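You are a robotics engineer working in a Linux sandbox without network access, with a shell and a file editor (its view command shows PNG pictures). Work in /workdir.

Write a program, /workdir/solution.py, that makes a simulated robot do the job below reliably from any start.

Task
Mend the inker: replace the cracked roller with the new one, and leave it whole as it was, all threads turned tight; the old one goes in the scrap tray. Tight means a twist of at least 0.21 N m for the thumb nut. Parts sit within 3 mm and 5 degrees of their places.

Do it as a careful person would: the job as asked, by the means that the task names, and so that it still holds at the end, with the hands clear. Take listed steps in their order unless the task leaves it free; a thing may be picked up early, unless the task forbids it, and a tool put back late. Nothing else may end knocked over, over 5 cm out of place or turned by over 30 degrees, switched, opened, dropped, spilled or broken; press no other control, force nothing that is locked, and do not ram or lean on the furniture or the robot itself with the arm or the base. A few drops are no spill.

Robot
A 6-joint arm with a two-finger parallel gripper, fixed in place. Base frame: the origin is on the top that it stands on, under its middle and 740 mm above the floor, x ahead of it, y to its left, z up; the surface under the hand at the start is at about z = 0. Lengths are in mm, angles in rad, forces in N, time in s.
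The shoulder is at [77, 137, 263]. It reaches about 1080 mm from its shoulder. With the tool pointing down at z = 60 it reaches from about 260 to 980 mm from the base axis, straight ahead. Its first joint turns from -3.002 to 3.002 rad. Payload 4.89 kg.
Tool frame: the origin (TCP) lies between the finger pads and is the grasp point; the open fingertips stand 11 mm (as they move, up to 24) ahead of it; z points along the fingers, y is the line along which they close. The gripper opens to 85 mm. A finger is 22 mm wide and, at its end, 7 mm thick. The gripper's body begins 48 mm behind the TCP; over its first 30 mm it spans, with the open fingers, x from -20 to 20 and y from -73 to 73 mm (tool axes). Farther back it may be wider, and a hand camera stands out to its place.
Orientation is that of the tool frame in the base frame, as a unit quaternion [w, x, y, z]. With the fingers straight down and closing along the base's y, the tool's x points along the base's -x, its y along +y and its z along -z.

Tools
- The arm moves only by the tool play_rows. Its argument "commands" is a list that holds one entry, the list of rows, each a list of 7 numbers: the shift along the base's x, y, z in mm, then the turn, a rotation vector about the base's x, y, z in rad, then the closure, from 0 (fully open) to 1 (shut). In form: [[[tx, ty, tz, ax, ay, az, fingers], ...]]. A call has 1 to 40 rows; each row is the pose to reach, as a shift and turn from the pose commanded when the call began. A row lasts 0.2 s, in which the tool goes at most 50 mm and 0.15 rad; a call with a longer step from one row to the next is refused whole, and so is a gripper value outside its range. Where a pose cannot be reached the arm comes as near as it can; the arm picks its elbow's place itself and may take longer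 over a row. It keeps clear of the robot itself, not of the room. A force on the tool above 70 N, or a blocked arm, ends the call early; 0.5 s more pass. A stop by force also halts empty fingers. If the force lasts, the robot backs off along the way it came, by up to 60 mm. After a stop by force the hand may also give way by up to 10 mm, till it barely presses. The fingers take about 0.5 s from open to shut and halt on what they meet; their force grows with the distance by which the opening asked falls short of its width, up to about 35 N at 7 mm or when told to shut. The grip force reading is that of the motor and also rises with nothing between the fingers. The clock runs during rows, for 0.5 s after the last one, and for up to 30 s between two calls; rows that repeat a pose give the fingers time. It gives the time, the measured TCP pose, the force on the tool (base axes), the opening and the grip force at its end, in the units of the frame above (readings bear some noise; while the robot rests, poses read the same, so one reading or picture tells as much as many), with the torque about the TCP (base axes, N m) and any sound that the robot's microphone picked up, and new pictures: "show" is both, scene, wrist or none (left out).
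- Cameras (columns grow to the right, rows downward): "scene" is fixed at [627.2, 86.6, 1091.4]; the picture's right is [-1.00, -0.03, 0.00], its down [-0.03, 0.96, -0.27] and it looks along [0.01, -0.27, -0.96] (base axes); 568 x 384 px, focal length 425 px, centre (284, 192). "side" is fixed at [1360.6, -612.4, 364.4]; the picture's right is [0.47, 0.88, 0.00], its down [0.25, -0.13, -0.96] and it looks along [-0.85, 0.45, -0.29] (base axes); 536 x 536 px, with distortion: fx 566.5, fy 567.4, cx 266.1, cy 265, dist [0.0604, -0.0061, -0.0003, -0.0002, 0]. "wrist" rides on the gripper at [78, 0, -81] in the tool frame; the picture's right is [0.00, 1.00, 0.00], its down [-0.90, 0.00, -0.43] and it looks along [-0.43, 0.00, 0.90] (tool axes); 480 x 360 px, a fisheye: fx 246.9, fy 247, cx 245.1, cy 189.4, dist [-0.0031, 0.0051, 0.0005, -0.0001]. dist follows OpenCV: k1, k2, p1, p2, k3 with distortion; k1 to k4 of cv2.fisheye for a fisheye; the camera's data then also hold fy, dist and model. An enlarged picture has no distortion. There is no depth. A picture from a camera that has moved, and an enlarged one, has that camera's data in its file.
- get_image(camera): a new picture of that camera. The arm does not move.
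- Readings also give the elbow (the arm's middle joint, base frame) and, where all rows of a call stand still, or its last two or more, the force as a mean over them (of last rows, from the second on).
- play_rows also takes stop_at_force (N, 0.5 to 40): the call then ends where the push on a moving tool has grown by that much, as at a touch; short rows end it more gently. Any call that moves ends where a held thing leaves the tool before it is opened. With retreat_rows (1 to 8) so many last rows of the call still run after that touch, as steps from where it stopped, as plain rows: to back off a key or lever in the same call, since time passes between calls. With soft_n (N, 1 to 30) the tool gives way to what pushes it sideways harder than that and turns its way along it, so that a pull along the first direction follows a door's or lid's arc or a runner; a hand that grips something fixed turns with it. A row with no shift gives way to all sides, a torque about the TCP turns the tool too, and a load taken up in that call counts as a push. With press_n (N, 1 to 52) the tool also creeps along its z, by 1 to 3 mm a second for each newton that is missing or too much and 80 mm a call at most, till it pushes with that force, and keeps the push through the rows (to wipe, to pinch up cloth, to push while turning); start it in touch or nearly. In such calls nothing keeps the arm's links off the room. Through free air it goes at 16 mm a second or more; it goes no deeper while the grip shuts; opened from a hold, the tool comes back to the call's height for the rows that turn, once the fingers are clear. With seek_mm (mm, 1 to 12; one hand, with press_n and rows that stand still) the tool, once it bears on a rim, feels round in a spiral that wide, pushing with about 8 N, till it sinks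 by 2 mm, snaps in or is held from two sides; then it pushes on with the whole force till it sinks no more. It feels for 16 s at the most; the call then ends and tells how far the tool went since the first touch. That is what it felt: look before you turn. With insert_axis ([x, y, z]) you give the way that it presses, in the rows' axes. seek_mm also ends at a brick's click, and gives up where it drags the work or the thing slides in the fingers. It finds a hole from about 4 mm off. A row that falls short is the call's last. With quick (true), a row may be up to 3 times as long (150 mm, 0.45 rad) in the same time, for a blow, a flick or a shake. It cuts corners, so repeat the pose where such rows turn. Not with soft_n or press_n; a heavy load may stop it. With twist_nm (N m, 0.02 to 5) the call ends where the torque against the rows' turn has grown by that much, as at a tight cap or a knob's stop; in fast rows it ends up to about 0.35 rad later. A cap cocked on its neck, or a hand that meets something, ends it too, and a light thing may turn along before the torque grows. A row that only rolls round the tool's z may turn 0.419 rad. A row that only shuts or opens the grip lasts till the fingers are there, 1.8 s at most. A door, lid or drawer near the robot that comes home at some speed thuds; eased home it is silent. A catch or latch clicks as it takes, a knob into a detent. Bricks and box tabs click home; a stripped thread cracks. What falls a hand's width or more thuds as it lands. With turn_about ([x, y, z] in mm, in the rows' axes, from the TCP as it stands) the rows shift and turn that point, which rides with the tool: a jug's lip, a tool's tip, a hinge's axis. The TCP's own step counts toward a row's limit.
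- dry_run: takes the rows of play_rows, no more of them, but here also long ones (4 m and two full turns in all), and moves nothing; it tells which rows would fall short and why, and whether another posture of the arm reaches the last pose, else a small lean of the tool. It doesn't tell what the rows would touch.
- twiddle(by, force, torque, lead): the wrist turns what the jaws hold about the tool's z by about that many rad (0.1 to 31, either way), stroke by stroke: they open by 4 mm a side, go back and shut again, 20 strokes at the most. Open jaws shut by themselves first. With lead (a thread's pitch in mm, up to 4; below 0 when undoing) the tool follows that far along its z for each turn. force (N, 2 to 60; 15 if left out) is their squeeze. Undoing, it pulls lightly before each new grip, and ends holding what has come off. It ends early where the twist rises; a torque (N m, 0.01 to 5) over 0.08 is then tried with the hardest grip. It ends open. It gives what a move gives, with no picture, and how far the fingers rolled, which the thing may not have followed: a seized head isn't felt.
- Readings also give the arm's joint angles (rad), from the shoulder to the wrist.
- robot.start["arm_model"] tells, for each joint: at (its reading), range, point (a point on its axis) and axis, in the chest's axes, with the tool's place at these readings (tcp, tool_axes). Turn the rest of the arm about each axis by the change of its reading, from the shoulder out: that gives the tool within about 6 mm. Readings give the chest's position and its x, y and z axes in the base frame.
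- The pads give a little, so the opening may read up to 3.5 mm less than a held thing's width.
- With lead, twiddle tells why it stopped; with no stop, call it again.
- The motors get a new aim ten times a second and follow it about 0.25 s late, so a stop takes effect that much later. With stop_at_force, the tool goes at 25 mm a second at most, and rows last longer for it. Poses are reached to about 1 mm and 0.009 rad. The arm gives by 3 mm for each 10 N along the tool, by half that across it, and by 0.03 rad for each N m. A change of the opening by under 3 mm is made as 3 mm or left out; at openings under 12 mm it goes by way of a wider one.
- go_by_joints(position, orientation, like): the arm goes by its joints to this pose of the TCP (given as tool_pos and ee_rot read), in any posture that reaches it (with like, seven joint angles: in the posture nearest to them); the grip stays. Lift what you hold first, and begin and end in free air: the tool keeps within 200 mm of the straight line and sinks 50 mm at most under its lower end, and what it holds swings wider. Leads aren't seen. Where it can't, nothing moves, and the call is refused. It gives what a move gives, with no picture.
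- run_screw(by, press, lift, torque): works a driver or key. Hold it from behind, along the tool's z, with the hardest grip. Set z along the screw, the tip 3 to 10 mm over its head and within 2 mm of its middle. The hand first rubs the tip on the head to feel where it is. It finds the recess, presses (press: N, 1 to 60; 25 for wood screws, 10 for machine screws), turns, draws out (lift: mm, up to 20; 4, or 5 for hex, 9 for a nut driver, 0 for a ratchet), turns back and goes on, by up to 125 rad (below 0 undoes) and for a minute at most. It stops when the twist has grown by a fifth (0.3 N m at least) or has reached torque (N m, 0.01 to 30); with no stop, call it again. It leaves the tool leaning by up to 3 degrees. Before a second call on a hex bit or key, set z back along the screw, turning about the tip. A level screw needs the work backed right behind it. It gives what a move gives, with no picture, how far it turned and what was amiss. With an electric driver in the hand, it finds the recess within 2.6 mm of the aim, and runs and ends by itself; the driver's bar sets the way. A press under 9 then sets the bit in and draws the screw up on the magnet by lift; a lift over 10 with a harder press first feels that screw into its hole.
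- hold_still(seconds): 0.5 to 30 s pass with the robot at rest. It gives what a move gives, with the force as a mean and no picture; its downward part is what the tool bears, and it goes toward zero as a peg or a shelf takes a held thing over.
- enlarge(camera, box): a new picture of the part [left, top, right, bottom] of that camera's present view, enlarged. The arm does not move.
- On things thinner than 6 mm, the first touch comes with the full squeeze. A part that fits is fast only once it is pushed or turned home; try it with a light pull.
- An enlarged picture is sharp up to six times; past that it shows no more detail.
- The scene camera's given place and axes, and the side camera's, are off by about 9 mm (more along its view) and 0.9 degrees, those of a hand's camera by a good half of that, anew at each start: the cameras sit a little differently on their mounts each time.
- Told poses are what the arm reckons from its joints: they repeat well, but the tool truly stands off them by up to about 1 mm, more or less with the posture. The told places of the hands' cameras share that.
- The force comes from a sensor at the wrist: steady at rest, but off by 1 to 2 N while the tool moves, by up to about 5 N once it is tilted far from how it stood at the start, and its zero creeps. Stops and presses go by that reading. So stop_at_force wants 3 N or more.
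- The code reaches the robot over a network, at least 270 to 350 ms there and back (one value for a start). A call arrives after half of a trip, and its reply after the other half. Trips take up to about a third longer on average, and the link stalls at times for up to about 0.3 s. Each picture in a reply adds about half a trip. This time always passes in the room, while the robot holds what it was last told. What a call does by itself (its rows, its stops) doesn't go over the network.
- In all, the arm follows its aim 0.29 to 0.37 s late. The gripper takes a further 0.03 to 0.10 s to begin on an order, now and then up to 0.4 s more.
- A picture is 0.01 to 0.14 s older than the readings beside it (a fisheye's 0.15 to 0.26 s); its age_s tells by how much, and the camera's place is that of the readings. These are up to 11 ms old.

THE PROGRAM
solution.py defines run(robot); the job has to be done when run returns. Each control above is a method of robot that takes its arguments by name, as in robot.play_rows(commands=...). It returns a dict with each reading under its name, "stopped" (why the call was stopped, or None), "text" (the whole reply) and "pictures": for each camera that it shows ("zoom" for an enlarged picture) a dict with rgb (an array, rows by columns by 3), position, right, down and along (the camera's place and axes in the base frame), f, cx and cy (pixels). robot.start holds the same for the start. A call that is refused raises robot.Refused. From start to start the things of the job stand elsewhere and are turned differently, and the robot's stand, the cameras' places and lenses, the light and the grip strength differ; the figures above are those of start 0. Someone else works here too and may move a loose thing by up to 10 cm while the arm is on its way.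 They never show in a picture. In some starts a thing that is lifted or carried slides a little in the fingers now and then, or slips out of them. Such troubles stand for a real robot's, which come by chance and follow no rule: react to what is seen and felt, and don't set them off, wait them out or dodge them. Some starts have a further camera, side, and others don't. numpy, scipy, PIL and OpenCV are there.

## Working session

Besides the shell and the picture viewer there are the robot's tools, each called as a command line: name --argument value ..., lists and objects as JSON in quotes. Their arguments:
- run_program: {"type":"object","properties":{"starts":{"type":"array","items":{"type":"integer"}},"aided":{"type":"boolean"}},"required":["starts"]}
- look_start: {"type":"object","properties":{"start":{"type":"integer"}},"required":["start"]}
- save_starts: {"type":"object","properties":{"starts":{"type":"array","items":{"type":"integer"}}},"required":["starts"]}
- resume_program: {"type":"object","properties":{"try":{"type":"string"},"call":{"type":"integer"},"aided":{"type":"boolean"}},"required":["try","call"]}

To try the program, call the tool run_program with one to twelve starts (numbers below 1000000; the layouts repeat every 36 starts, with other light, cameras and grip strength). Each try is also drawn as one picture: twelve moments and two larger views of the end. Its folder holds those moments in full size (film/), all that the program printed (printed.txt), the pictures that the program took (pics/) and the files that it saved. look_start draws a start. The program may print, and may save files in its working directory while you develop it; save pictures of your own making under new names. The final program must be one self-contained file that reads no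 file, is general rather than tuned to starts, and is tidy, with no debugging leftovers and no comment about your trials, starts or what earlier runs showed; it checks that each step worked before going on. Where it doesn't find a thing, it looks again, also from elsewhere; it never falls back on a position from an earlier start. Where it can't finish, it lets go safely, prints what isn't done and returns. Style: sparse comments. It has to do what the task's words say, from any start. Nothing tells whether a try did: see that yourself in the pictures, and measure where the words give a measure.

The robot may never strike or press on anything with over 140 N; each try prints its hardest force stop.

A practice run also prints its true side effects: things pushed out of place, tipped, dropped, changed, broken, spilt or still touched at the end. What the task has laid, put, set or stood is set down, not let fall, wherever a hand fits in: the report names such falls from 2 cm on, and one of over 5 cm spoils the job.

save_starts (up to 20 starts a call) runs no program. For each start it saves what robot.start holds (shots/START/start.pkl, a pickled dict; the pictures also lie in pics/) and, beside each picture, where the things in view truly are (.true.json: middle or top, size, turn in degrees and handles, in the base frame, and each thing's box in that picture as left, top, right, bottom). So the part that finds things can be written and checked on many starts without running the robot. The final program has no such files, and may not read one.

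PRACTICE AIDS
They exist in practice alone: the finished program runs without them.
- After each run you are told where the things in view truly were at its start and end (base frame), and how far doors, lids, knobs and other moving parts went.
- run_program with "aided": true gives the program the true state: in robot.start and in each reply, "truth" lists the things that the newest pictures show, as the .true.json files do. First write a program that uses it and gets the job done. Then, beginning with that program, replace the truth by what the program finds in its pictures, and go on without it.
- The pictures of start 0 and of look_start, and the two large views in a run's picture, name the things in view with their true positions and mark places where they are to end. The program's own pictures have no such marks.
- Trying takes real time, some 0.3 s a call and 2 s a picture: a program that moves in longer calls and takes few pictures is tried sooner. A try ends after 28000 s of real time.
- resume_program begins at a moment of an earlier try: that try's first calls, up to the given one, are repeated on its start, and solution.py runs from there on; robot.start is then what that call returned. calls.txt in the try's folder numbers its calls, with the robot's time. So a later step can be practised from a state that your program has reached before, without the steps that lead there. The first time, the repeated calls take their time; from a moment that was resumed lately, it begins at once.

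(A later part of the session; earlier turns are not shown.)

```bash
cd /workdir && cat src/g_job.py
```

```text
# ---------------------------------------------------------------- the job

def room_for_hand(T, gap, cloud):
    """The hand's least distance from the points at tool pose T."""
    P = apply(inv(T), cloud)
    return hand_shape(gap).clearance(P[(P[:, 2] < 40) & (abs(P[:, 1]) < 90) & (abs(P[:, 0] - 30) < 95)])


def lowest_corner(T, gap):
    return min(apply(T, c)[2] - abs(T[2, :3]) @ h for c, h in hand_shape(gap).boxes)


def backed(T, distance):
    return T @ flat(0, 0, -distance)


class Job:
    def __init__(self, robot):
        self.arm = Arm(robot)
        self.bench = Bench(self.arm)

    # -------- taking

    def grips(self, part):
        """Ways to take the part, best first: (tool pose in its frame, opening)."""
        kind, hz = part.kind, part.kind.half[2]
        if kind.form == "disc":
            turns = np.arange(-5, 7) * PI / 6
            plain = grid(turns, (0,), (0,), (0, 0.3, -0.3, PI / 2, -PI / 2, PI), (0,), (6.8, 3.8), (14, 7))
            options = np.vstack([plain, grid(turns, (0,), (0,), (PI + CAMERA_DOWN,), (3.5,), (1.3,), (14,))])
        elif kind.form == "bar":
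            tilts = (0, 0.25, -0.25, 0.5, -0.5)
            options = grid((0, PI), np.arange(-48, 85, 12), tilts, tilts, (0,), (hz + 2, hz - 0.6, hz - 3), (14, 7))
        else:
            tilts = (0, 0.18, -0.18, 0.36, -0.36, 0.54, -0.54)
            options = grid((0, PI), (0, 20, -20, 40, -40, 58, -58), tilts, tilts, (0,), (hz - 10, 3.5, 0.3), (14, 7))
        turn, shift, lean, pitch, _, depth, slack = options.T
        costs = (0.6 * abs(turn) + 0.16 * abs(shift) + 14 * abs(lean) + 18 * abs(pitch)
                 + 1.2 * (depth.max() - depth) + 0.3 * (14 - slack))
        for turn, shift, lean, pitch, aside, depth, slack in options[np.argsort(costs, kind="stable")]:
            grip = (flat(kind.grip_at + shift, 0, 0, turn) @ frame(turn=(PI + lean, 0, 0))
                    @ frame(turn=(0, pitch, 0)) @ flat(-aside, 0, depth - tip_reach(kind.width)))
            T = part.pose @ grip
            askew = kind.form == "bar" and abs(T[2, 1]) > abs(part.pose[2, 1]) + 0.05
            if abs(self.arm.wrist(T)) < 2.8 and T[2, 2] < -0.72 and not askew:
                yield grip, kind.width + slack

    def plan_grip(self, part, avoid, margin, count=None):
        """The best of so many grips that has this much room and that the arm can reach, or None."""
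        arm, cloud, failed = self.arm, self.bench.cloud(part), []
        cloud = cloud[np.linalg.norm(cloud[:, :2] - part.pose[:2, 3], axis=1) < 200]
        for grip, gap in islice(self.grips(part), count):
            T = part.pose @ grip
            wrist = backed(T, 242)
            strain = abs(np.linalg.norm(wrist[:2, 3] - arm.base) - 580)
            if any(alike(wrist, other, 25, 0.2) or (strain + 10 > most > 260 and alike(wrist, other, 999, 1.2))
                   for other, most in failed):
                continue
            if any(abs(grip[0, 3] - other[0, 3]) < 11 and abs(grip[:3, 1] @ other[:3, 1]) > 0.95 for other in avoid):
                continue
            if lowest_corner(T, part.kind.width) < -1.5:
                continue
            if any(room_for_hand(backed(T, back), gap, cloud) < margin for back in (0, 15, 40)):
                continue
            if arm.reaches(*arm.way(backed(T, 110), CLEAR_Z + 25), backed(T, -3)):
                return grip, gap
            failed.append((wrist, strain))
        return None

    def locate(self, part):
        """Brings the camera over the part, wherever it has got to; gives the picture that shows it."""
        arm, bench, ruled_out, post = self.arm, self.bench, [], None
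        last = bench.inker if part.pose is None else part.pose
        if part.kind.form != "rod":
            part.merit = CLEAR_MERIT
        for attempt in range(9):
            if part.pose is not None:
                post = bench.viewpoint(part, unlike=post)
                arm.travel(post, gap=70)
                view = arm.look(part.cloud, margin=25)
                if bench.sight(part, [view]):
                    return view
                if attempt:
                    ruled_out.append(part.pose)
            if attempt == 0:
                bench.survey()
            part.pose = bench.hunt(part, last, attempt, ruled_out)
        raise Stuck(f"the {part.name} was not found")

    def take(self, part):
        avoid = []
        for attempt in range(9):
            view = None if part.untouched else self.locate(part)
            part.untouched = False
            stud, on_table = self.stud_under(part), part.pose[2, 3] < 35
            if stud is not None:
                self.unscrew(part, stud)
                return
            if part.kind.form == "bar" and abs(part.pose[2, 1]) > 0.85:
                self.lay_flat(part, view)
                continue
            plan = on_table and self.plan_grip(part, avoid, 3.0, 60)
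            if on_table and not plan and part.kind.form != "rod" and attempt % 2 == 0:
                self.drag(part)
                avoid = []
            else:
                plan = plan or self.plan_grip(part, avoid, 0.6) or self.plan_grip(part, avoid, -0.8)
                if plan and self.pick(part, *plan, view):
                    return
                avoid = avoid[-2:] + [plan[0]] if plan else []
        raise Stuck(f"the {part.name} could not be picked up")

    def pick(self, part, grip, gap, view):
        """Comes down on the part, has a closer look, grips and lifts it; tells whether it came along."""
        arm, bench, kind = self.arm, self.bench, part.kind
        log('plan',part.name,ps(grip),gap) #DEV
        hover = kind.half[2] + 28
        arm.travel(backed(part.pose @ grip, 110 if part.pose[2, 3] < 40 else hover + 15), gap=gap)
        ready = arm.feel(backed(part.pose @ grip, hover), pace=12, force=10) < 4
        if ready and view and bench.shown(part, arm.pose) > 0.6:
            ready = bench.sight(part, [view, arm.look(part.cloud, margin=20)])
        T = backed(part.pose @ grip, -1.0)
        if ready and alike(arm.aim, backed(T, hover), 30, 0.35):
            arm.move(backed(T, hover - 4))
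            short = arm.feel(shifted(T, UP * max(0.0, 0.7 - lowest_corner(T, kind.width))), pace=2.5)
            if short < 5:
                if short and kind.form != "rod":
                    arm.move(arm.raised(0.5))
                arm.fingers(0)
                log('closed',short,arm.gap,arm.force,ps(arm.pose)) #DEV
                if abs(arm.gap - kind.width) < 3:
                    self.hold(part)
                    if arm.feel(arm.raised(26), pace=3, force=16) < 4:
                        return True
                self.let_go(gap)
            log('missed',short,arm.gap) #DEV
        arm.feel(backed(arm.aim, hover), pace=6, force=16)
        return False

    def lay_flat(self, part, view):
        """Lifts a bar that stands on its edge by its faces, and sets it down leaning so far that it lies over."""
        kind, half = part.kind, part.kind.half[[0, 2, 1]]
        ray = part.pose[:3, 3] - view.eye
        p = view.eye + ray * min(1.0, (half[2] - view.eye[2]) / ray[2])
        part.kind = Kind("bar", kind.colour, half, Shape([((0, 0, 0), half)]))
        part.pose = flat(*p, yaw_of(part.pose))
        log('topple',ps(part.pose)) #DEV
        try:
            plan = self.plan_grip(part, [], 0.6) or self.plan_grip(part, [], -0.8)
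            if plan and self.pick(part, *plan, None):
                self.park(part)
                part.pose = flat(*part.pose[:2, 3], kind.foot, yaw_of(part.pose))
        finally:
            part.kind = kind

    def drag(self, part):
        """Presses on a part that leaves the fingers no room, and slides it out into the open."""
        arm, cloud, P = self.arm, self.bench.cloud(part), part.cloud[::5]
        others, turns = cKDTree(cloud[:, :2]), yaw_of(self.bench.inker) + np.arange(16) * PI / 8
        way = max((apply(flat(0, 0, 0, turn), (30, 0, 0)) for turn in turns),
                  key=lambda d: sum(others.query((P + s * d)[:, :2])[0].min() for s in (0.3, 0.6, 1)))
        top = (*part.pose[:2, 3] + 0.1 * way[:2], P[:, 2].max() + tip_reach(0))
        poses = [T for T in (pointing_down(top, turn) for turn in turns) if abs(arm.wrist(T)) < 2.7]
        for T in sorted(poses, key=lambda T: -room_for_hand(T, 0, cloud))[:5]:
            if arm.reaches(*arm.way(T, CLEAR_Z + 25), shifted(T, way)):
                log('drag',ps(T),way,room_for_hand(T, 0, cloud)) #DEV
                arm.travel(backed(T, 100), gap=0)
                if arm.feel(backed(T, 6)) < 2 and self.lower(6, 8) < 4:
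                    arm.move(shifted(arm.aim, way), pace=3, press_n=5, stop_at_force=20)
                    part.pose = shifted(part.pose, way)
                arm.move(arm.raised(10), pace=3)
                arm.feel(arm.raised(60), pace=6, force=12)
                return

    def hold(self, part):
        self.bench.held, self.arm.holding, part.merit = part, part.kind.width, 0.0
        grip = inv(self.arm.pose) @ part.pose
        if part.kind.form == "rod":
            grip = upright(part.kind, grip, pointing_down((0, 0, 0), 0 if grip[0, 0] > 0 else PI))
        elif part.kind.form == "disc":
            grip = grip @ flat(0, 0, 0, np.arctan2(grip[1, 0], -grip[1, 1]))
        grip[1, 3] = 0
        self.bench.grip = grip

    def let_go(self, gap):
        if self.bench.held:
            self.bench.held.pose = self.arm.pose @ self.bench.grip
        self.bench.held = self.arm.holding = None
        self.arm.fingers(gap)

    # -------- carrying and setting down

    def tool_for(self, target):
        return target @ inv(self.bench.grip)

    def carry(self, target, hover):
        """Brings the held part to that height over the target, clear of the inker on the way."""
        arm, bench = self.arm, self.bench
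        hang = max(T[2, 3] - apply(T @ bench.grip, bench.held.kind.shape.cloud)[:, 2].min()
                   for T in (arm.pose, self.tool_for(target)))
        height = CLEAR_Z + max(hang, 25)
        T = self.tool_for(target)
        arm.travel(shifted(T, UP * max(height - T[2, 3], hover)), height, pace=30)
        bench.measure_grip()
        return arm.feel(shifted(self.tool_for(target), hover * UP), pace=5, force=6) < 2

    def lower(self, hover, beyond=2.0):
        """Lowers the held part till it touches; gives how far above its aim that was."""
        return self.arm.feel(self.arm.raised(-hover - beyond), pace=1.5, force=4) - beyond

    def release(self):
        """Opens, draws back and looks at the part; tells whether it is seen where it was let go."""
        arm, part = self.arm, self.bench.held
        self.let_go(part.kind.width + 10)
        arm.feel(backed(arm.aim, 30), pace=6, force=12)
        clear = arm.raised(max(25.0, CLEAR_Z + 25 - arm.pose[2, 3]))
        arm.move(clear, gap=60)
        return clear[2, 2] < -0.9 and self.bench.sight(part, [arm.look(part.cloud, margin=20)])

    def parking_attitude(self, part):
        """How the held part is to meet the table: level, or as near the right way up as the hand allows."""
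        kind, grip = part.kind, self.bench.grip
        T = frame(turn=(0.75 if kind.half[2] > kind.half[1] else 0.0, 0, 0))
        if kind.form == "disc":
            pitch = np.arctan2(grip[0, 2], -grip[2, 2])
            tilt = np.clip(pitch, CAMERA_DOWN, CAMERA_UP) if abs(pitch) < 2.85 else 0.0
            T[:3, :3] = (frame(turn=(PI, 0, 0)) @ frame(turn=(0, tilt, 0)) @ grip)[:3, :3]
        T[2, 3] = -min(apply(T, kind.shape.cloud)[:, 2].min(), lowest_corner(self.tool_for(T), kind.width) - 1.8)
        return T

    def parking_place(self, part):
        """A bare place on the table for the held part, near the inker and away from the edge."""
        arm, bench, kind = self.arm, self.bench, part.kind

        def cells(P):
            ij = np.rint((P[..., :2] - bench.CORNER) / bench.CELL).astype(int)
            return tuple(np.moveaxis(np.clip(ij, 0, np.subtract(bench.CELLS, 1)), -1, 0))

        def distance(mask):
            return ndimage.distance_transform_edt(np.pad(mask[1:-1, 1:-1], 1)) * bench.CELL

        cloud, free, table = bench.cloud(), bench.bare.copy(), np.zeros(bench.CELLS, np.uint8)
        if free.any():
            cv2.fillConvexPoly(table, cv2.convexHull(cv2.findNonZero(free.astype(np.uint8))), 1)
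        free[cells(apply(inv(bench.inker), cloud))] = False
        room, inland = distance(free), distance(table)
        x, y, yaw = grid(np.arange(-40, 420, 8), np.arange(-600, 600, 10), np.arange(4) * PI / 2).T
        places = frames(np.column_stack([x, y, 0 * x]), np.outer(yaw, UP))
        along = np.linspace(-1, 1, 13)[:, None] * (kind.reach - kind.half[1])
        spine = cells(places[:, None, :3, 3] + along * places[:, None, :3, 0])
        room, inland = room[spine].min(1) - kind.half[1], inland[spine].min(1)
        places = bench.inker @ places @ self.parking_attitude(part)
        radius = np.linalg.norm(places[:, :2, 3] - arm.base, axis=1)
        costs = (np.linalg.norm(places[:, :2, 3] - part.seat[:2, 3], axis=1)
                 + (6 if kind.form == "rod" else 2) * np.maximum(80 - inland, 0)
                 + 0.8 * np.maximum(30 - room, 0) ** 2 + 25 * abs(wrap(yaw + yaw_of(bench.inker) - yaw_of(part.pose)))
                 + 3 * np.maximum(abs(radius - 590) - 240, 0))
        usable, tried = np.flatnonzero((room > 12) & (inland > 28) & (abs(radius - 600) < 310)), []
        for place in places[usable[np.argsort(costs[usable])]]:
            T = self.tool_for(place)
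            if abs(arm.wrist(T)) > 2.6 or any(alike(T, other, 40, 0.6) for other in tried):
                continue
            if apply(inv(bench.inker) @ T, (0, 0, -242))[0] > -70 and room_for_hand(T, kind.width + 16, cloud) > 9:
                if arm.reaches(*arm.way(T, CLEAR_Z + 30)):
                    return place
                tried.append(T)
        return None

    def park(self, part):
        """Sets the held part down on the table."""
        for _ in range(3):
            place = self.parking_place(part)
            log('park',part.name,place is not None and ps(inv(self.bench.inker)@place)) #DEV
            if place is not None and self.carry(place, 9) and self.lower(9, 1.0) < 5:
                self.release()
                return True
            self.bench.survey()
        raise Stuck(f"there is no free place for the {part.name}")

    def scrap(self, part):
        bench, tray = self.bench, self.bench.parts["scrap tray"]
        for y in (-100, -200, 200):
            if tray.pose is not None and self.carry(self.place_in(tray, part), 9) and self.lower(9) < 5:
                seen = self.release()
                bench.survey()
                return seen and self.in_tray(part)
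            bench.survey(y)
        raise Stuck("the scrap tray was not found")

    def place_in(self, tray, part):
        places = [flat(*tray.pose[:2, 3], 4 + part.kind.half[2], yaw_of(tray.pose) + turn) for turn in (0, PI)]
        return min(places, key=lambda place: abs(self.arm.wrist(self.tool_for(place))))

    def in_tray(self, part):
        tray = self.bench.parts["scrap tray"].pose
        return bool(tray is not None and (abs(apply(inv(tray), part.cloud)[:, :2]) < TRAY.half[:2]).all()
                    and part.pose[2, 3] < part.kind.half[2] + 10)

    def aim_at_seat(self, part):
        """The seat, turned so that the hand has room there, and how far above it the fingers end; or None."""
        cloud = self.bench.cloud()
        for turn in (0, PI):
            seat = part.seat @ flat(0, 0, 0, turn)
            T = self.tool_for(seat)
            if abs(self.arm.wrist(T)) < 2.8 and T[2, 2] < -0.96 and abs(self.bench.grip[0, 3]) < 45:
                for spare in range(9 if part.kind.form == "rod" else 2):
                    if room_for_hand(shifted(T, spare * UP), part.kind.width + 8, cloud) > -0.5:
                        return seat, spare
        return None

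    def insert(self, part):
        """Lowers the held part into its slots or over its studs; tells whether it sits."""
        arm, bench, kind = self.arm, self.bench, part.kind
        hover = (WALL_TOP + 13 if kind.form == "rod" else STUD_TOP + kind.half[2] + 4) - part.seat[2, 3]
        nudges = ((0, 0, 0), (0, 0, 0), (0.8, 0, 0), (-0.8, 0, 0), (0, 0.8, 0), (0, -0.8, 0), (0, 0, 0.01),
                  (0, 0, -0.01), (1.6, 0, 0), (-1.6, 0, 0))
        for attempt, (x, y, yaw) in enumerate(nudges):
            aim = self.aim_at_seat(part)
            if aim is None:
                break
            seat, spare = aim
            if attempt == 0:
                self.carry(seat, hover)
            bench.measure_grip()
            T = shifted(self.tool_for(seat @ flat(x, y, 0, yaw)), hover * UP)
            arm.feel(T, pace=3)
            arm.line_up(T, 0.35 if kind.form == "bar" else 0.6, 4)
            left = hover
            if kind is KEEPER and arm.feel(arm.raised(14 - hover), pace=1.5, force=4) < 1:
                arm.line_up(shifted(T, (14 - hover) * UP), 0.35, 4)
                left = 14
            left = self.lower(left)
            bench.measure_grip()
            log('insert',part.name,attempt,'left',left,'spare',spare,part.off(seat).round(1),arm.force) #DEV
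            if part.off(seat)[:, 2].max() < spare + 3.5:
                if spare:
                    arm.move(arm.raised(0.7))
                return self.release() and part.seated()
            arm.feel(arm.raised(hover + 2 - part.off(seat)[:, 2].min()), pace=3, force=16)
        self.park(part)
        return False

    # -------- the thumb nuts

    def stud_under(self, part):
        """The seat of the nut whose stud this part is on, if it is a nut and is on one."""
        for other in self.bench.parts.values():
            if part.kind is NUT and other.kind is NUT and (abs(part.off(other.seat) - (0, 0, 4)) < (3, 3, 7)).all():
                return other.seat
        return None

    def over_stud(self, seat, rise, wrist):
        """The tool pose that holds a nut which stands that far above its seat."""
        p = seat[:3, 3] + UP * (rise + 2 - NUT.foot + tip_reach(NUT.width))
        return pointing_down(p, self.arm.yaw_for(p, wrist))

    def regrip(self, seat, rise, wrist):
        """Opens, rolls back to that wrist angle and grips again; gives the unloaded lift and twist readings."""
        arm = self.arm
        arm.closure = closure(NUT.width + 11)
        arm.play([[0] * 6 + [arm.closure]] + arm.roll_rows(arm.joints[-1] - wrist))
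        T = pointing_down(self.over_stud(seat, rise, wrist)[:3, 3], yaw_of(arm.aim))
        arm.move(T)
        arm.line_up(T, 0.6, 2)
        arm.fingers(NUT.width + 11)
        unloaded = arm.force[2], arm.twist
        arm.fingers(0)
        if abs(arm.gap - NUT.width) > 3:
            raise Lost()
        return unloaded

    def still_threaded(self, unloaded, rise):
        """Pulls lightly at the gripped nut, and eases off again if it holds."""
        arm = self.arm
        arm.play([[0, 0, rise + 2.2, 0, 0, 0, 1]] * 4)
        log('pull',arm.force[2]-unloaded,arm.force,arm.pose[:3,3],arm.gap) #DEV
        if arm.force[2] > unloaded - 2.5:
            return False
        arm.play([[0, 0, -2.0, 0, 0, 0, 1]])
        return True

    def unscrew(self, part, seat):
        arm, end = self.arm, self.arm.WRIST_END
        rise = max(0.0, part.pose[2, 3] - seat[2, 3])
        T = self.over_stud(seat, rise, end)
        arm.travel(shifted(T, 20 * UP), gap=NUT.width + 14)
        if arm.feel(T, pace=3) > 2:
            raise Lost()
        for _ in range(16):
            unloaded, _ = self.regrip(seat, rise, end)
            arm.play(arm.roll_rows(arm.joints[-1] + end))
            rise = min(rise + PITCH * end / PI, 7.0)
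            if not self.still_threaded(unloaded, PITCH * end / PI):
                part.pose = flat(*seat[:2, 3], arm.pose[2, 3] - (T[2, 3] - part.pose[2, 3]))
                self.hold(part)
                if arm.feel(arm.raised(12), pace=1.5, force=8) < 4:
                    return
                self.let_go(NUT.width + 11)
        raise Stuck(f"the {part.name} does not come off")

    def held_square(self):
        return self.bench.grip[2, 2] < -0.99 and abs(self.bench.grip[0, 3]) < 5

    def start_thread(self, part):
        """Sets the held nut on its stud and turns it on under a light push; tells whether the thread took."""
        arm, bench, end = self.arm, self.bench, self.arm.WRIST_END
        rise = STUD_TOP + NUT.foot - part.seat[2, 3]
        place = flat(*part.seat[:3, 3] + rise * UP, yaw_of(self.over_stud(part.seat, rise, 0.05 - end) @ bench.grip))
        if not self.held_square():
            return False
        self.carry(place, 4)
        for x, y in ((0, 0), (0, 0), (0.7, 0), (-0.7, 0), (0, 0.7), (0, -0.7)):
            bench.measure_grip()
            T = shifted(self.tool_for(place), (x, y, 4))
            if not self.held_square():
                return False
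            arm.feel(T, pace=3)
            arm.line_up(T, 0.3, 5)
            arm.fingers(0)
            unloaded = arm.force[2]
            left = self.lower(5)
            axis = frame(apply(arm.pose, bench.grip[:3, 3]))
            angles = np.linspace(0, arm.joints[-1] - end + 0.05, 41)[1:]
            rows = [[*(apply(axis @ flat(0, 0, 0, a) @ inv(axis), arm.pose[:3, 3]) - arm.pose[:3, 3]), 0, 0, a, 1]
                    for a in angles]
            if np.linalg.norm(axis[:2, 3] - arm.pose[:2, 3]) < 0.4:
                rows = arm.roll_rows(angles[-1], 0.2)
            jammed = arm.play(rows, press_n=4, twist_nm=0.15)
            log('start',left,jammed,arm.twist,arm.force,arm.pose[:3,3],'ecc',axis[:2, 3] - arm.pose[:2, 3]) #DEV
            if not jammed and self.still_threaded(unloaded, 1.2):
                return True
            if jammed:
                arm.play(arm.roll_rows(arm.joints[-1] + end, 0.2))
            if arm.feel(arm.raised(8), pace=1.5, force=8) > 4:
                return True
            arm.play(arm.roll_rows(arm.joints[-1] + end - 0.05))
        return False

    def screw(self, part):
        """Runs the held nut down its stud and tightens it; tells whether it sits and is tight."""
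        arm, end = self.arm, self.arm.WRIST_END
        if not self.start_thread(part):
            self.park(part)
            return False
        self.let_go(NUT.width + 11)
        rise, tight = STUD_TOP + NUT.foot - part.seat[2, 3] - 2 * PITCH, False
        for _ in range(12):
            _, zero = self.regrip(part.seat, max(rise - 0.5 * PITCH, 0.0), -end)
            met = arm.play(arm.roll_rows(arm.joints[-1] - end, 0.41 if rise > 1.6 else 0.15), twist_nm=0.12)
            rise -= PITCH * (arm.joints[-1] + end) / (2 * PI)
            log('stroke',rise,met,arm.twist-zero,arm.force,arm.gap) #DEV
            if met:
                part.pose = shifted(part.seat, max(rise, 0.0) * UP)
                if rise > 2.5 and not self.nut_is_down(part):
                    if arm.joints[-1] < 0.5 - end:
                        break
                    continue
                rise, tight = 0.0, self.tighten(zero)
                if tight:
                    break
        part.pose = shifted(part.seat, max(rise, 0.0) * UP)
        arm.fingers(NUT.width + 14)
        arm.move(arm.raised(35), pace=15)
        return self.nut_is_down(part) and tight

    def nut_is_down(self, part):
        """Looks how high the nut stands on its stud."""
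        views, near = [self.arm.look(part.cloud, margin=25)], self.bench.near(part)
        fits = [refine(NUT, views, shifted(part.seat, rise * UP), (0.2, 0.2, 3, FIXED, FIXED, FIXED), near)
                for rise in (0, 3, 6)]
        merit, part.pose = max(((merit_of(NUT, views, *fit), fit[0]) for fit in fits), key=lambda fit: fit[0])
        log('down',merit,ps(inv(part.seat)@part.pose),TRUE(part,part.pose)) #DEV
        return merit > 0.9 and part.pose[2, 3] < part.seat[2, 3] + 2

    def tighten(self, zero):
        """Turns on in small steps till the twist is well over what counts as tight, or the fingers slip round."""
        arm, twists, most = self.arm, [0.0] * 3, 0.0
        while most < 1.62 * TIGHT and len(twists) < 45:
            if arm.joints[-1] > arm.WRIST_END + 0.05:
                log('tighten not',np.array(twists[3:]),arm.gap) #DEV
                return False
            arm.play([[0, 0, 0, 0, 0, -0.03 if twists[-1] > 0.15 else -0.06, 1]] * 2)
            twists.append(arm.twist - zero)
            most = max(most, np.mean(twists[-4:]))
        log('tighten',np.array(twists[3:]),arm.gap) #DEV
        return most > 1.35 * TIGHT

    # -------- the whole

    def shift(self, name, put):
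        """Takes the part and puts it, again if it slips out or does not end where it should."""
        arm, bench = self.arm, self.bench
        part = bench.parts[name]
        for _ in range(10):
            log('==',name,put.__name__) #DEV
            try:
                self.take(part)
                bench.measure_grip()
                if put(part):
                    return
            except Lost:
                log('LOST',name,ps(arm.pose)) #DEV
                self.let_go(part.kind.width + 10)
                arm.feel(backed(arm.aim, 30), pace=6, force=12)
                part.pose = Ground(bench.cloud(part)).resting(part.kind, part.pose[None, :2, 3], [yaw_of(part.pose)])[0]
                if np.linalg.norm(part.pose[:2, 3] - part.seat[:2, 3]) < 6:
                    part.pose = part.seat
                elif put == self.park and part.kind.form != "rod":
                    self.locate(part)
                    if part.pose[2, 3] < part.kind.foot + 1:
                        return
        raise Stuck(f"the {name} did not get to its place")

    def check_scrap(self):
        old = self.bench.parts["cracked roller"]
        self.bench.survey()
        self.locate(old)
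        if not self.in_tray(old):
            self.shift(old.name, self.scrap)

    def steps(self):
        bench = self.bench
        covers = list(SEATS)[:6]

        def step(text, name, put):
            return text.format(name), lambda: self.shift(name, put)

        survey = ("look over the table", bench.survey)
        return ([("find the inker", bench.find_inker), ("measure the inker", bench.measure_inker), survey]
                + [step("take off the {}", name, self.park) for name in covers[:2]] + [survey]
                + [step("take off the {}", name, self.park) for name in covers[2:]]
                + [survey, step("put the {} in the scrap tray", "cracked roller", self.scrap),
                   step("fit the {}", "new roller", self.insert)]
                + [step("refit the {}", name, self.insert) for name in covers[:1:-1]]
                + [step("screw the {} tight", name, self.screw) for name in covers[1::-1]]
                + [("check the scrap tray", self.check_scrap)])

    def withdraw(self):
        """Sets down whatever is still held and takes the hand clear."""
        arm, held = self.arm, self.bench.held
        if held:
            try:
                self.park(held)
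            except (Lost, Stuck, arm.robot.Refused):
                arm.holding = None
                arm.feel(arm.raised(15 - arm.pose[2, 3]))
        self.let_go(min(85.0, arm.gap + 10))
        arm.move(arm.raised(max(0.0, 250 - arm.pose[2, 3])), pace=25)


def run(robot):
    job = Job(robot)
    steps = job.steps()
    try:
        while steps:
            steps[0][1]()
            steps.pop(0)
        print("The inker is mended.")
    except (Stuck, robot.Refused) as trouble:
        print(f"Stopped: {trouble}. Not done: " + "; ".join(text for text, _ in steps) + ".")
    job.withdraw()
```

```bash
cd /workdir && cat src/a_geom.py src/b_model.py src/c_view.py
```

```text
"""Replaces the inker's cracked roller: strip it, swap the roller, rebuild it, tighten the nuts."""
from contextlib import suppress
from functools import cached_property
from itertools import islice

import cv2
import numpy as np
from scipy import ndimage
from scipy.spatial import cKDTree
from scipy.spatial.transform import Rotation

PI = np.pi
UP = np.array([0.0, 0.0, 1.0])
EYE3 = np.eye(3)
FIXED = 1e-4


# ---------------------------------------------------------------- geometry

def wrap(a, period=2 * PI):
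    return (a + period / 2) % period - period / 2


def unit(v):
    return v / (np.linalg.norm(v, axis=-1, keepdims=True) + 1e-12)


def frame(p=(0, 0, 0), turn=(0, 0, 0)):
    T = np.eye(4)
    T[:3, :3] = Rotation.from_rotvec(turn).as_matrix()
    T[:3, 3] = p
    return T


def frames(p, turn):
    T = np.tile(np.eye(4), (len(p), 1, 1))
    T[:, :3, :3] = Rotation.from_rotvec(turn).as_matrix()
    T[:, :3, 3] = p
    return T


def flat(x, y, z, yaw=0.0):
    return frame((x, y, z), (0, 0, yaw))


def shifted(T, d):
    return frame(d) @ T


def inv(T):
    return np.linalg.inv(T)


def apply(T, P):
    return np.asarray(P, float) @ T[:3, :3].T + T[:3, 3]


def yaw_of(T):
    return np.arctan2(T[1, 0], T[0, 0])


def turn_between(A, B):
    """Rotation vector, in base axes, that takes frame A to frame B."""
    return Rotation.from_matrix(B[:3, :3] @ A[:3, :3].T).as_rotvec()


def alike(A, B, distance, angle):
    return np.linalg.norm(A[:3, 3] - B[:3, 3]) < distance and np.linalg.norm(turn_between(A, B)) < angle


def grid(*axes):
    return np.stack(np.meshgrid(*axes, indexing="ij"), -1).reshape(-1, len(axes)).astype(float)


class Shape:
    """Boxes (middle, half sizes), rods (middle, axis, half length, radius) and bores along z."""

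    def __init__(self, boxes=(), rods=(), bores=()):
        self.boxes = [(np.array(c, float), np.array(h, float)) for c, h in boxes]
        self.rods = [(np.array(c, float), a, h, r) for c, a, h, r in rods]
        self.bores = [(np.array(c, float), h, r) for c, h, r in bores]

    def hides(self, P, eye, grow=-0.25):
        """Which points the shape covers as seen from the eye; both in its own frame."""
        D = eye - P
        D = np.where(abs(D) < 1e-6, 1e-6, D)
        hidden = np.zeros(len(P), bool)
        for c, h in self.boxes:
            a, b = (c - h - grow - P) / D, (c + h + grow - P) / D
            near, far = np.minimum(a, b).max(1), np.maximum(a, b).min(1)
            hidden |= np.maximum(near, 0) < np.minimum(far, 1)
        for c, k, h, r in self.rods:
            a, b = (c[k] - h - grow - P[:, k]) / D[:, k], (c[k] + h + grow - P[:, k]) / D[:, k]
            o, d = np.delete(P - c, k, 1), np.delete(D, k, 1)
            dd, od = (d * d).sum(1), (o * d).sum(1)
            root = np.sqrt(np.maximum(od ** 2 - dd * ((o * o).sum(1) - (r + grow) ** 2), 0))
            near = np.maximum((-od - root) / dd, np.minimum(a, b))
            far = np.minimum((-od + root) / dd, np.maximum(a, b))
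            hidden |= np.maximum(near, 0) < np.minimum(far, 1)
        return hidden

    def outline(self, eye, step=3.0):
        """Points and tangents of the edges that show from the eye."""
        points, tangents = [], []

        def line(c, k, h):
            n = max(4, int(2 * h / step))
            points.append(c + np.outer(np.linspace(1.5 - h, h - 1.5, n), EYE3[k]))
            tangents.append(np.tile(EYE3[k], (n, 1)))

        def circle(c, k, r):
            a = np.linspace(0, 2 * PI, max(16, int(2 * PI * r / step)), endpoint=False)[:, None]
            u, v = EYE3[(k + 1) % 3], EYE3[(k + 2) % 3]
            points.append(c + r * (np.cos(a) * u + np.sin(a) * v))
            tangents.append(np.cos(a) * v - np.sin(a) * u)

        for c, h in self.boxes:
            for k in np.flatnonzero(h > 5):
                i, j = (k + 1) % 3, (k + 2) % 3
                for si, sj in ((1, 1), (1, -1), (-1, 1), (-1, -1)):
                    e = c + si * h[i] * EYE3[i] + sj * h[j] * EYE3[j]
                    if si * (eye[i] - e[i]) > 0 or sj * (eye[j] - e[j]) > 0:
                        line(e, k, h[k])
        for c, k, h, r in self.rods:
            out = (eye - c) * (1 - EYE3[k])
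            cos = r / max(np.linalg.norm(out), 1e-6)
            for s in (1, -1):
                circle(c + s * h * EYE3[k], k, r)
                if cos < 1 and h > 4:
                    side = s * np.sqrt(1 - cos ** 2) * np.cross(EYE3[k], unit(out))
                    line(c + r * (cos * unit(out) + side), k, h)
        shown = [~self.hides(np.concatenate(points), eye, -0.05)]
        for c, h, r in self.bores:
            mouth = c + np.sign(eye[2] - c[2]) * h * UP
            for rim in (mouth, 2 * c - mouth):
                circle(rim, 2, r)
                through = points[-1] + (eye - points[-1]) * (mouth[2] - rim[2]) / (eye[2] - rim[2] + 1e-9)
                shown.append((np.linalg.norm(through - mouth, axis=1) < r + 1e-3) & (abs(eye[2] - c[2]) > h))
        shown = np.concatenate(shown)
        return np.concatenate(points)[shown], np.concatenate(tangents)[shown]

    @cached_property
    def cloud(self):
        """Points all over the surface, at most 3 mm apart."""
        def ticks(h):
            return np.linspace(-h, h, int(h / 1.5) + 2)

        points = []
        for c, h in self.boxes:
            P = grid(*map(ticks, h))
            points.append(c + P[(abs(P) > h - 1e-6).any(1)])
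        for c, k, h, r in self.rods:
            a, s, q = grid(ticks(PI * r) / r, ticks(h), ticks(r / 2) + r / 2).T
            skin = (abs(s) > h - 1e-6) | (q > r - 1e-6)
            points.append(c + np.roll(np.column_stack([s, q * np.cos(a), q * np.sin(a)]), k, 1)[skin])
        return np.concatenate(points)

    def clearance(self, P):
        """The least distance from the boxes to any of the points; below zero inside."""
        return min((abs(P - c) - h).max(1).min() for c, h in self.boxes) if len(P) else 99.0


# ---------------------------------------------------------------- the things
# Inker frame: origin on the table under the rider, x toward the finger guard, y along the rollers.
# A long part has its length along its own x.

class Kind:
    """A sort of part: its shape and colour, the half sizes of its body, and the ways it can lie."""

    def __init__(self, form, colour, half, shape, grip_at=0.0):
        self.form, self.colour, self.shape, self.grip_at = form, colour, shape, grip_at
        self.half = np.array(half, float)
        self.width = 2 * self.half[1]
        self.reach, self.foot = shape.cloud[:, 0].max(), -shape.cloud[:, 2].min()
        heights = (self.foot, *self.half[[1, 2, 1]]) if shape.bores else (self.foot,)
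        self.lies = [frame((0, 0, h - self.foot), (i * PI / 2, 0, 0)) for i, h in enumerate(heights)]


def roller(colour, radius):
    rods = [((0, 0, 0), 0, h, r) for h, r in ((78, radius), (80, radius - 2), (87.5, 9.5), (109.5, 5.6))]
    return Kind("rod", colour, (80, radius, radius), Shape(rods=rods))


def bar(colour, half, holes, grip_at):
    bores = [((x, 0, 0), half[2], 3.8) for x in (holes, -holes)]
    return Kind("bar", colour, half, Shape([((0, 0, 0), half)], bores=bores), grip_at)


STUD_X, WALL_Y, WALL_TOP, STUD_TOP, PITCH = 66.0, 96.0, 74.0, 96.0, 1.0
CLEAR_Z = 118.0
CLEAR_MERIT = 1.85
TIGHT = 0.21
CAMERA_DOWN, CAMERA_UP = -0.61, 0.96
NUT = Kind("disc", "yellow", (13.7, 13.7, 5), Shape(
    rods=[((0, 0, 0), 2, 5, 13.7), ((0, 0, -6.5), 2, 1.5, 7)], bores=[((0, 0, -1.5), 6.5, 3.4)]))
GUARD = bar("yellow", (110, 11, 3), WALL_Y, 0.0)
KEEPER = bar("steel", (78, 7.9, 4.5), STUD_X, -23.0)
RIDER, DAMPER = roller("copper", 14.8), roller("red", 19)
CRACKED, NEW = roller("slate", 19.2), roller("blue", 19)
TRAY = Kind("bar", "red", (134, 49, 8), Shape(
    [((0, 0, -20), (131, 46, 2))] + [((0, y, -7), (135, 2, 15)) for y in (48, -48)]
    + [((x, 0, -7), (2, 50, 15)) for x in (133, -133)]))
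CRADLE = Kind("bar", "wood", (108, 60, 4), Shape(
    [((0, 0, 0), (108, 60, 4))] + [((x, 0, 19), (7, 60, 15)) for x in (96, -96)]))
BODY = Shape(
    [((0, 0, 5), (80, 115, 5))] + [((0, s * 127, 2), (12, 12, 2)) for s in (1, -1)]
    + [((x, y, 42), (h, 7, 32)) for y in (WALL_Y, -WALL_Y)
       for x, h in ((56.5, 21.5), (14.5, 8.5), (-14.5, 8.5), (-56.5, 21.5))]
    + [((x, y, 10 + h), (6, 7, h)) for y in (WALL_Y, -WALL_Y) for x, h in ((29, 13.5), (0, 22.5), (-29, 13.5))],
    [((x, y, 74 + h), 2, h, 3) for y in (WALL_Y, -WALL_Y) for x, h in ((STUD_X, 11), (-STUD_X, 4))])
SEATS = {
    "first thumb nut": (NUT, flat(STUD_X, -WALL_Y, 97)),
    "second thumb nut": (NUT, flat(STUD_X, WALL_Y, 97)),
    "finger guard": (GUARD, flat(STUD_X, 0, 86, PI / 2)),
    "first keeper bar": (KEEPER, flat(0, -WALL_Y, 78.5)),
    "second keeper bar": (KEEPER, flat(0, WALL_Y, 78.5)),
    "copper rider": (RIDER, flat(0, 0, 60.3, PI / 2)),
    "cracked roller": (CRACKED, flat(29, 0, 42, PI / 2)),
    "damper roller": (DAMPER, flat(-29, 0, 42, PI / 2)),
}
INKER_PAINT = {
    "yellow": grid((59, 73), np.linspace(-104, 104, 9), (89,)),
    "copper": grid((-8, 8), np.linspace(-73, 73, 6), (71,)),
    "red": grid((-40, -32), np.linspace(-70, 70, 5), (58,)),
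    "green": grid((-70,), np.linspace(-60, 60, 4), (10,)),
}


def tip_reach(gap):
    """How far the fingertips stand ahead of the TCP at this opening."""
    return float(np.interp(gap, (0, 16, 28, 38, 50, 68, 85), (24.3, 24.5, 24.1, 23.0, 21.2, 17.0, 11.0)))


def hand_shape(gap, with_camera=True):
    tip, boxes = tip_reach(gap), []
    for s in (1, -1):
        for wide, thick, low, high in ((11, 7.5, 0, 19), (12.5, 15, 19, 41), (19, 35, 41, 62)):
            boxes.append(((0, s * (gap + thick) / 2, tip - (low + high) / 2), (wide, thick / 2, (high - low) / 2)))
        inner, outer = 0.3 * gap, 61 + 0.15 * gap
        boxes.append(((0, s * (inner + outer) / 2, tip - 87), (20, (outer - inner) / 2, 25)))
    boxes.append(((0, 0, -110), (33, 40, 44)))
    if with_camera:
        boxes += [((72, 0, -100), (36, 28, 40)), ((0, 0, -220), (48, 48, 66))]
    return Shape(boxes)


# ---------------------------------------------------------------- pictures

def sample(image, uv):
    """Bilinear values of an image at pixel positions of any shape."""
    n = uv.size // 2
    m = np.zeros((-(-max(n, 1) // 1024) * 1024, 2), np.float32)
    m[:n] = np.clip(uv.reshape(-1, 2), -9, 9999)
    got = cv2.remap(image, m.reshape(-1, 1024, 2), None, cv2.INTER_LINEAR, borderMode=cv2.BORDER_REPLICATE)
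    return got.reshape(len(m), -1)[:n].reshape(uv.shape[:-1] + image.shape[2:])


# Hue and its tolerance in degrees, then the saturations between which the colour begins to count.
COLOURS = {"yellow": (49, 9, 0.19, 0.33), "wood": (34, 8, 0.25, 0.4), "copper": (25, 9, 0.25, 0.42),
           "red": (1, 11, 0.22, 0.38), "blue": (220, 13, 0.42, 0.56), "green": (145, 35, 0.07, 0.16),
           "slate": (218, 35, 0.05, 0.13)}


def ramp(x, low, high):
    return np.clip((x - low) / (high - low), 0, 1)


class View:
    """A picture with its camera. Mount corrects the camera's told pose; hand lists what blocks it."""

    def __init__(self, picture, mount=np.eye(4), hand=()):
        self.rgb = np.ascontiguousarray(picture["rgb"], dtype=np.uint8)
        axes = np.column_stack([picture["right"], picture["down"], picture["along"]])
        self.told = frame(picture["position"], Rotation.from_matrix(axes).as_rotvec())
        self.pose = self.told @ mount
        self.f = np.array([picture["f"], picture.get("fy") or picture["f"]], float)
        self.centre = np.array([picture["cx"], picture["cy"]], float) - 0.5
        self.model, self.dist = picture.get("model"), picture.get("dist")
        self.size = np.array(self.rgb.shape[1::-1])
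        self.hand, self.maps = list(hand), {}
        lab = cv2.cvtColor(self.rgb.astype(np.float32) / 255, cv2.COLOR_RGB2Lab)
        self.lab = cv2.GaussianBlur(lab, (0, 0), 0.6)

    @property
    def eye(self):
        return self.pose[:3, 3]

    @cached_property
    def hsv(self):
        """Hue, saturation and value, white-balanced on the picture's bright greys."""
        rgb = cv2.GaussianBlur(self.rgb.astype(np.float32) / 255, (0, 0), 0.7)
        value = rgb.max(2)
        grey = (rgb.min(2) > 0.78 * value) & (value > 0.6 * np.percentile(value, 95))
        if grey.mean() > 0.04:
            white = np.median(rgb[grey], axis=0)
            rgb *= white.mean() / white
        return cv2.cvtColor(rgb, cv2.COLOR_RGB2HSV)

    @cached_property
    def clear(self):
        """1 where the picture shows the room, 0 where it shows the hand or nothing."""
        uv = grid(np.arange(self.size[1]), np.arange(self.size[0]))[:, ::-1]
        mask = self.inside(uv).reshape(self.rgb.shape[:2]).astype(np.float32)
        for shape, T in self.hand:
            for c, h in shape.boxes:
                corners = self.project(apply(T, c + h * grid(*[(-1, 1)] * 3)))
                cv2.fillConvexPoly(mask, cv2.convexHull(np.clip(corners, -9000, 9000).astype(np.int32)), 0)
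        return mask

    def likeness(self, colour):
        if colour not in self.maps:
            h, s, v = cv2.split(self.hsv)
            if colour == "steel":
                like = ramp(s, 0.24, 0.14) * ramp(v, 0.15, 0.28) * (1 - self.likeness("green"))
            else:
                hue, spread, low, high = COLOURS[colour]
                like = ramp(abs(wrap(h - hue, 360)), 1.6 * spread, 0.8 * spread) * ramp(s, low, high)
                like *= ramp(v, 0.05, 0.12)
            if colour == "yellow":
                glare = ramp(v, 0.9, 0.96) * ramp(s, 0.05, 0.09) * ramp(abs(h - 60), 30, 20)
                like = np.maximum(like, glare)
            elif colour == "slate":
                striped = cv2.medianBlur((like * ramp(s, 0.55, 0.42)).astype(np.float32), 5)
                like = cv2.erode(cv2.dilate(striped, np.ones((23, 23))), np.ones((19, 19)))
            self.maps[colour] = like.astype(np.float32)
        return self.maps[colour]

    def pixels(self, C):
        """Pixel positions of points given in the camera's frame."""
        if self.model == "fisheye":
            r = np.hypot(C[..., 0], C[..., 1]) + 1e-9
            t = np.arctan2(r, C[..., 2])
            k, t2 = self.dist, t * t
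            xy = C[..., :2] * (t * (1 + t2 * (k[0] + t2 * (k[1] + t2 * (k[2] + t2 * k[3])))) / r)[..., None]
        else:
            xy = C[..., :2] / np.maximum(C[..., 2:], 1.0)
            if self.dist is not None:
                r2 = np.minimum((xy ** 2).sum(-1, keepdims=True), 1.5)
                xy = xy * (1 + r2 * (self.dist[0] + r2 * self.dist[1]))
        return xy * self.f + self.centre

    def project(self, P):
        return self.pixels(apply(inv(self.pose), P))

    def inside(self, uv, margin=2):
        ok = ((uv >= margin) & (uv <= self.size - 1 - margin)).all(-1)
        if self.model == "fisheye":
            ok &= np.linalg.norm((uv - self.centre) / self.f, axis=-1) < 1.04
        return ok


def in_sight(P, eye, blockers):
    shown = np.ones(len(P), bool)
    for shape, T in blockers:
        back = inv(T)
        shown &= ~shape.hides(apply(back, P), apply(back, eye))
    return shown


def visible_outline(shape, T, view, blockers=(), step=3.0):
    P, D = shape.outline(apply(inv(T), view.eye), step)
    world = apply(T, P)
    ok = view.inside(view.project(world)) & in_sight(world, view.eye, view.hand + list(blockers))
    return P[ok], D[ok]


def edges_near(view, uv, normal, reach):
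    """Offsets along the normals, in pixels, of the four strongest edges in reach, and their strengths."""
    s = np.arange(-np.ceil(reach) - 2, np.ceil(reach) + 2.1, 0.5)
    along = normal[:, ::-1] * [1, -1]
    line = uv[:, None] + normal[:, None] * s[:, None]
    profile = sum(sample(view.lab, line + t * along[:, None]) for t in (-1.5, 0, 1.5)) / 3
    g = np.linalg.norm(profile[:, 2:] - profile[:, :-2], axis=-1)
    g = ndimage.gaussian_filter1d(g, 0.8, axis=1)
    a, b, c = g[:, :-2], g[:, 1:-1], g[:, 2:]
    peaks = np.where((b > a) & (b >= c) & (b > 1.0) & (b > 0.2 * b.max(1, keepdims=True)), b, 0)
    offset = s[2:-2] + 0.25 * (a - c) / np.minimum(a - 2 * b + c, -1e-6)
    best = np.argsort(-peaks, axis=1)[:, :4]
    strength = np.take_along_axis(peaks, best, 1)
    return np.where(strength > 0, np.take_along_axis(offset, best, 1), 1e3), strength


def fit_edges(views, layout, sigma, reaches, blockers=()):
    """Fits the numbers x, with prior spread sigma, of layout(x) -> (shapes with poses, camera poses).

    Gives x and, for each point of the outline, whether it lies on an edge of its picture.
    """
    sigma = np.asarray(sigma, float)
    x, on_edge = np.zeros(len(sigma)), np.zeros(1)
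    for reach in reaches:
        items, cameras = layout(x)
        sets = []
        for v, view in enumerate(views):
            view.pose = cameras[v]
            for i, (shape, T) in enumerate(items):
                P, D = visible_outline(shape, T, view, items[:i] + items[i + 1:] + list(blockers))
                if len(P) < 4:
                    continue
                uv = view.project(apply(T, P))
                normal = unit(view.project(apply(T, P + 0.2 * D)) - uv)[:, ::-1] * [1, -1]
                scale = view.f[0] / np.median(np.linalg.norm(apply(T, P) - view.eye, axis=1))
                span = max(2.0, reach * scale)
                sets.append((v, i, P, uv, normal, np.full(len(P), span), *edges_near(view, uv, normal, span)))
        if not sets:
            return x, np.zeros(1)
        span, found, strength = (np.concatenate([s[k] for s in sets]) for k in (5, 6, 7))
        merit = np.sqrt(strength / (strength.max(1, keepdims=True) + 2))

        def moved(x):
            items, cameras = layout(x)
            backs = [inv(c) for c in cameras]
            return np.concatenate([((views[v].pixels(apply(backs[v] @ items[i][1], P)) - uv) * normal).sum(1)
                                   for v, i, P, uv, normal, *_ in sets])

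        J = np.column_stack([moved(x + 0.01 * step) / 0.01 for step in np.diag(sigma)])
        d = np.zeros(len(x))
        for width in (0.7, 0.7, 0.5, 0.5, 0.35, 0.35, 0.3):
            miss = found - (J @ d)[:, None]
            weights = merit * np.exp(-0.5 * (miss / (width * span[:, None])) ** 2)
            pick = weights.argmax(1)[:, None]
            miss, w = np.take_along_axis(miss, pick, 1)[:, 0], np.take_along_axis(weights, pick, 1)[:, 0]
            w = w / (0.5 * span) ** 2
            d += np.linalg.solve(J.T @ (J * w[:, None]) + np.eye(len(x)), J.T @ (w * miss) - x / sigma - d)
        x = x + d * sigma
        on_edge = abs(miss) < 0.5 * span
    for view, camera in zip(views, layout(x)[1]):
        view.pose = camera
    return x, on_edge
```

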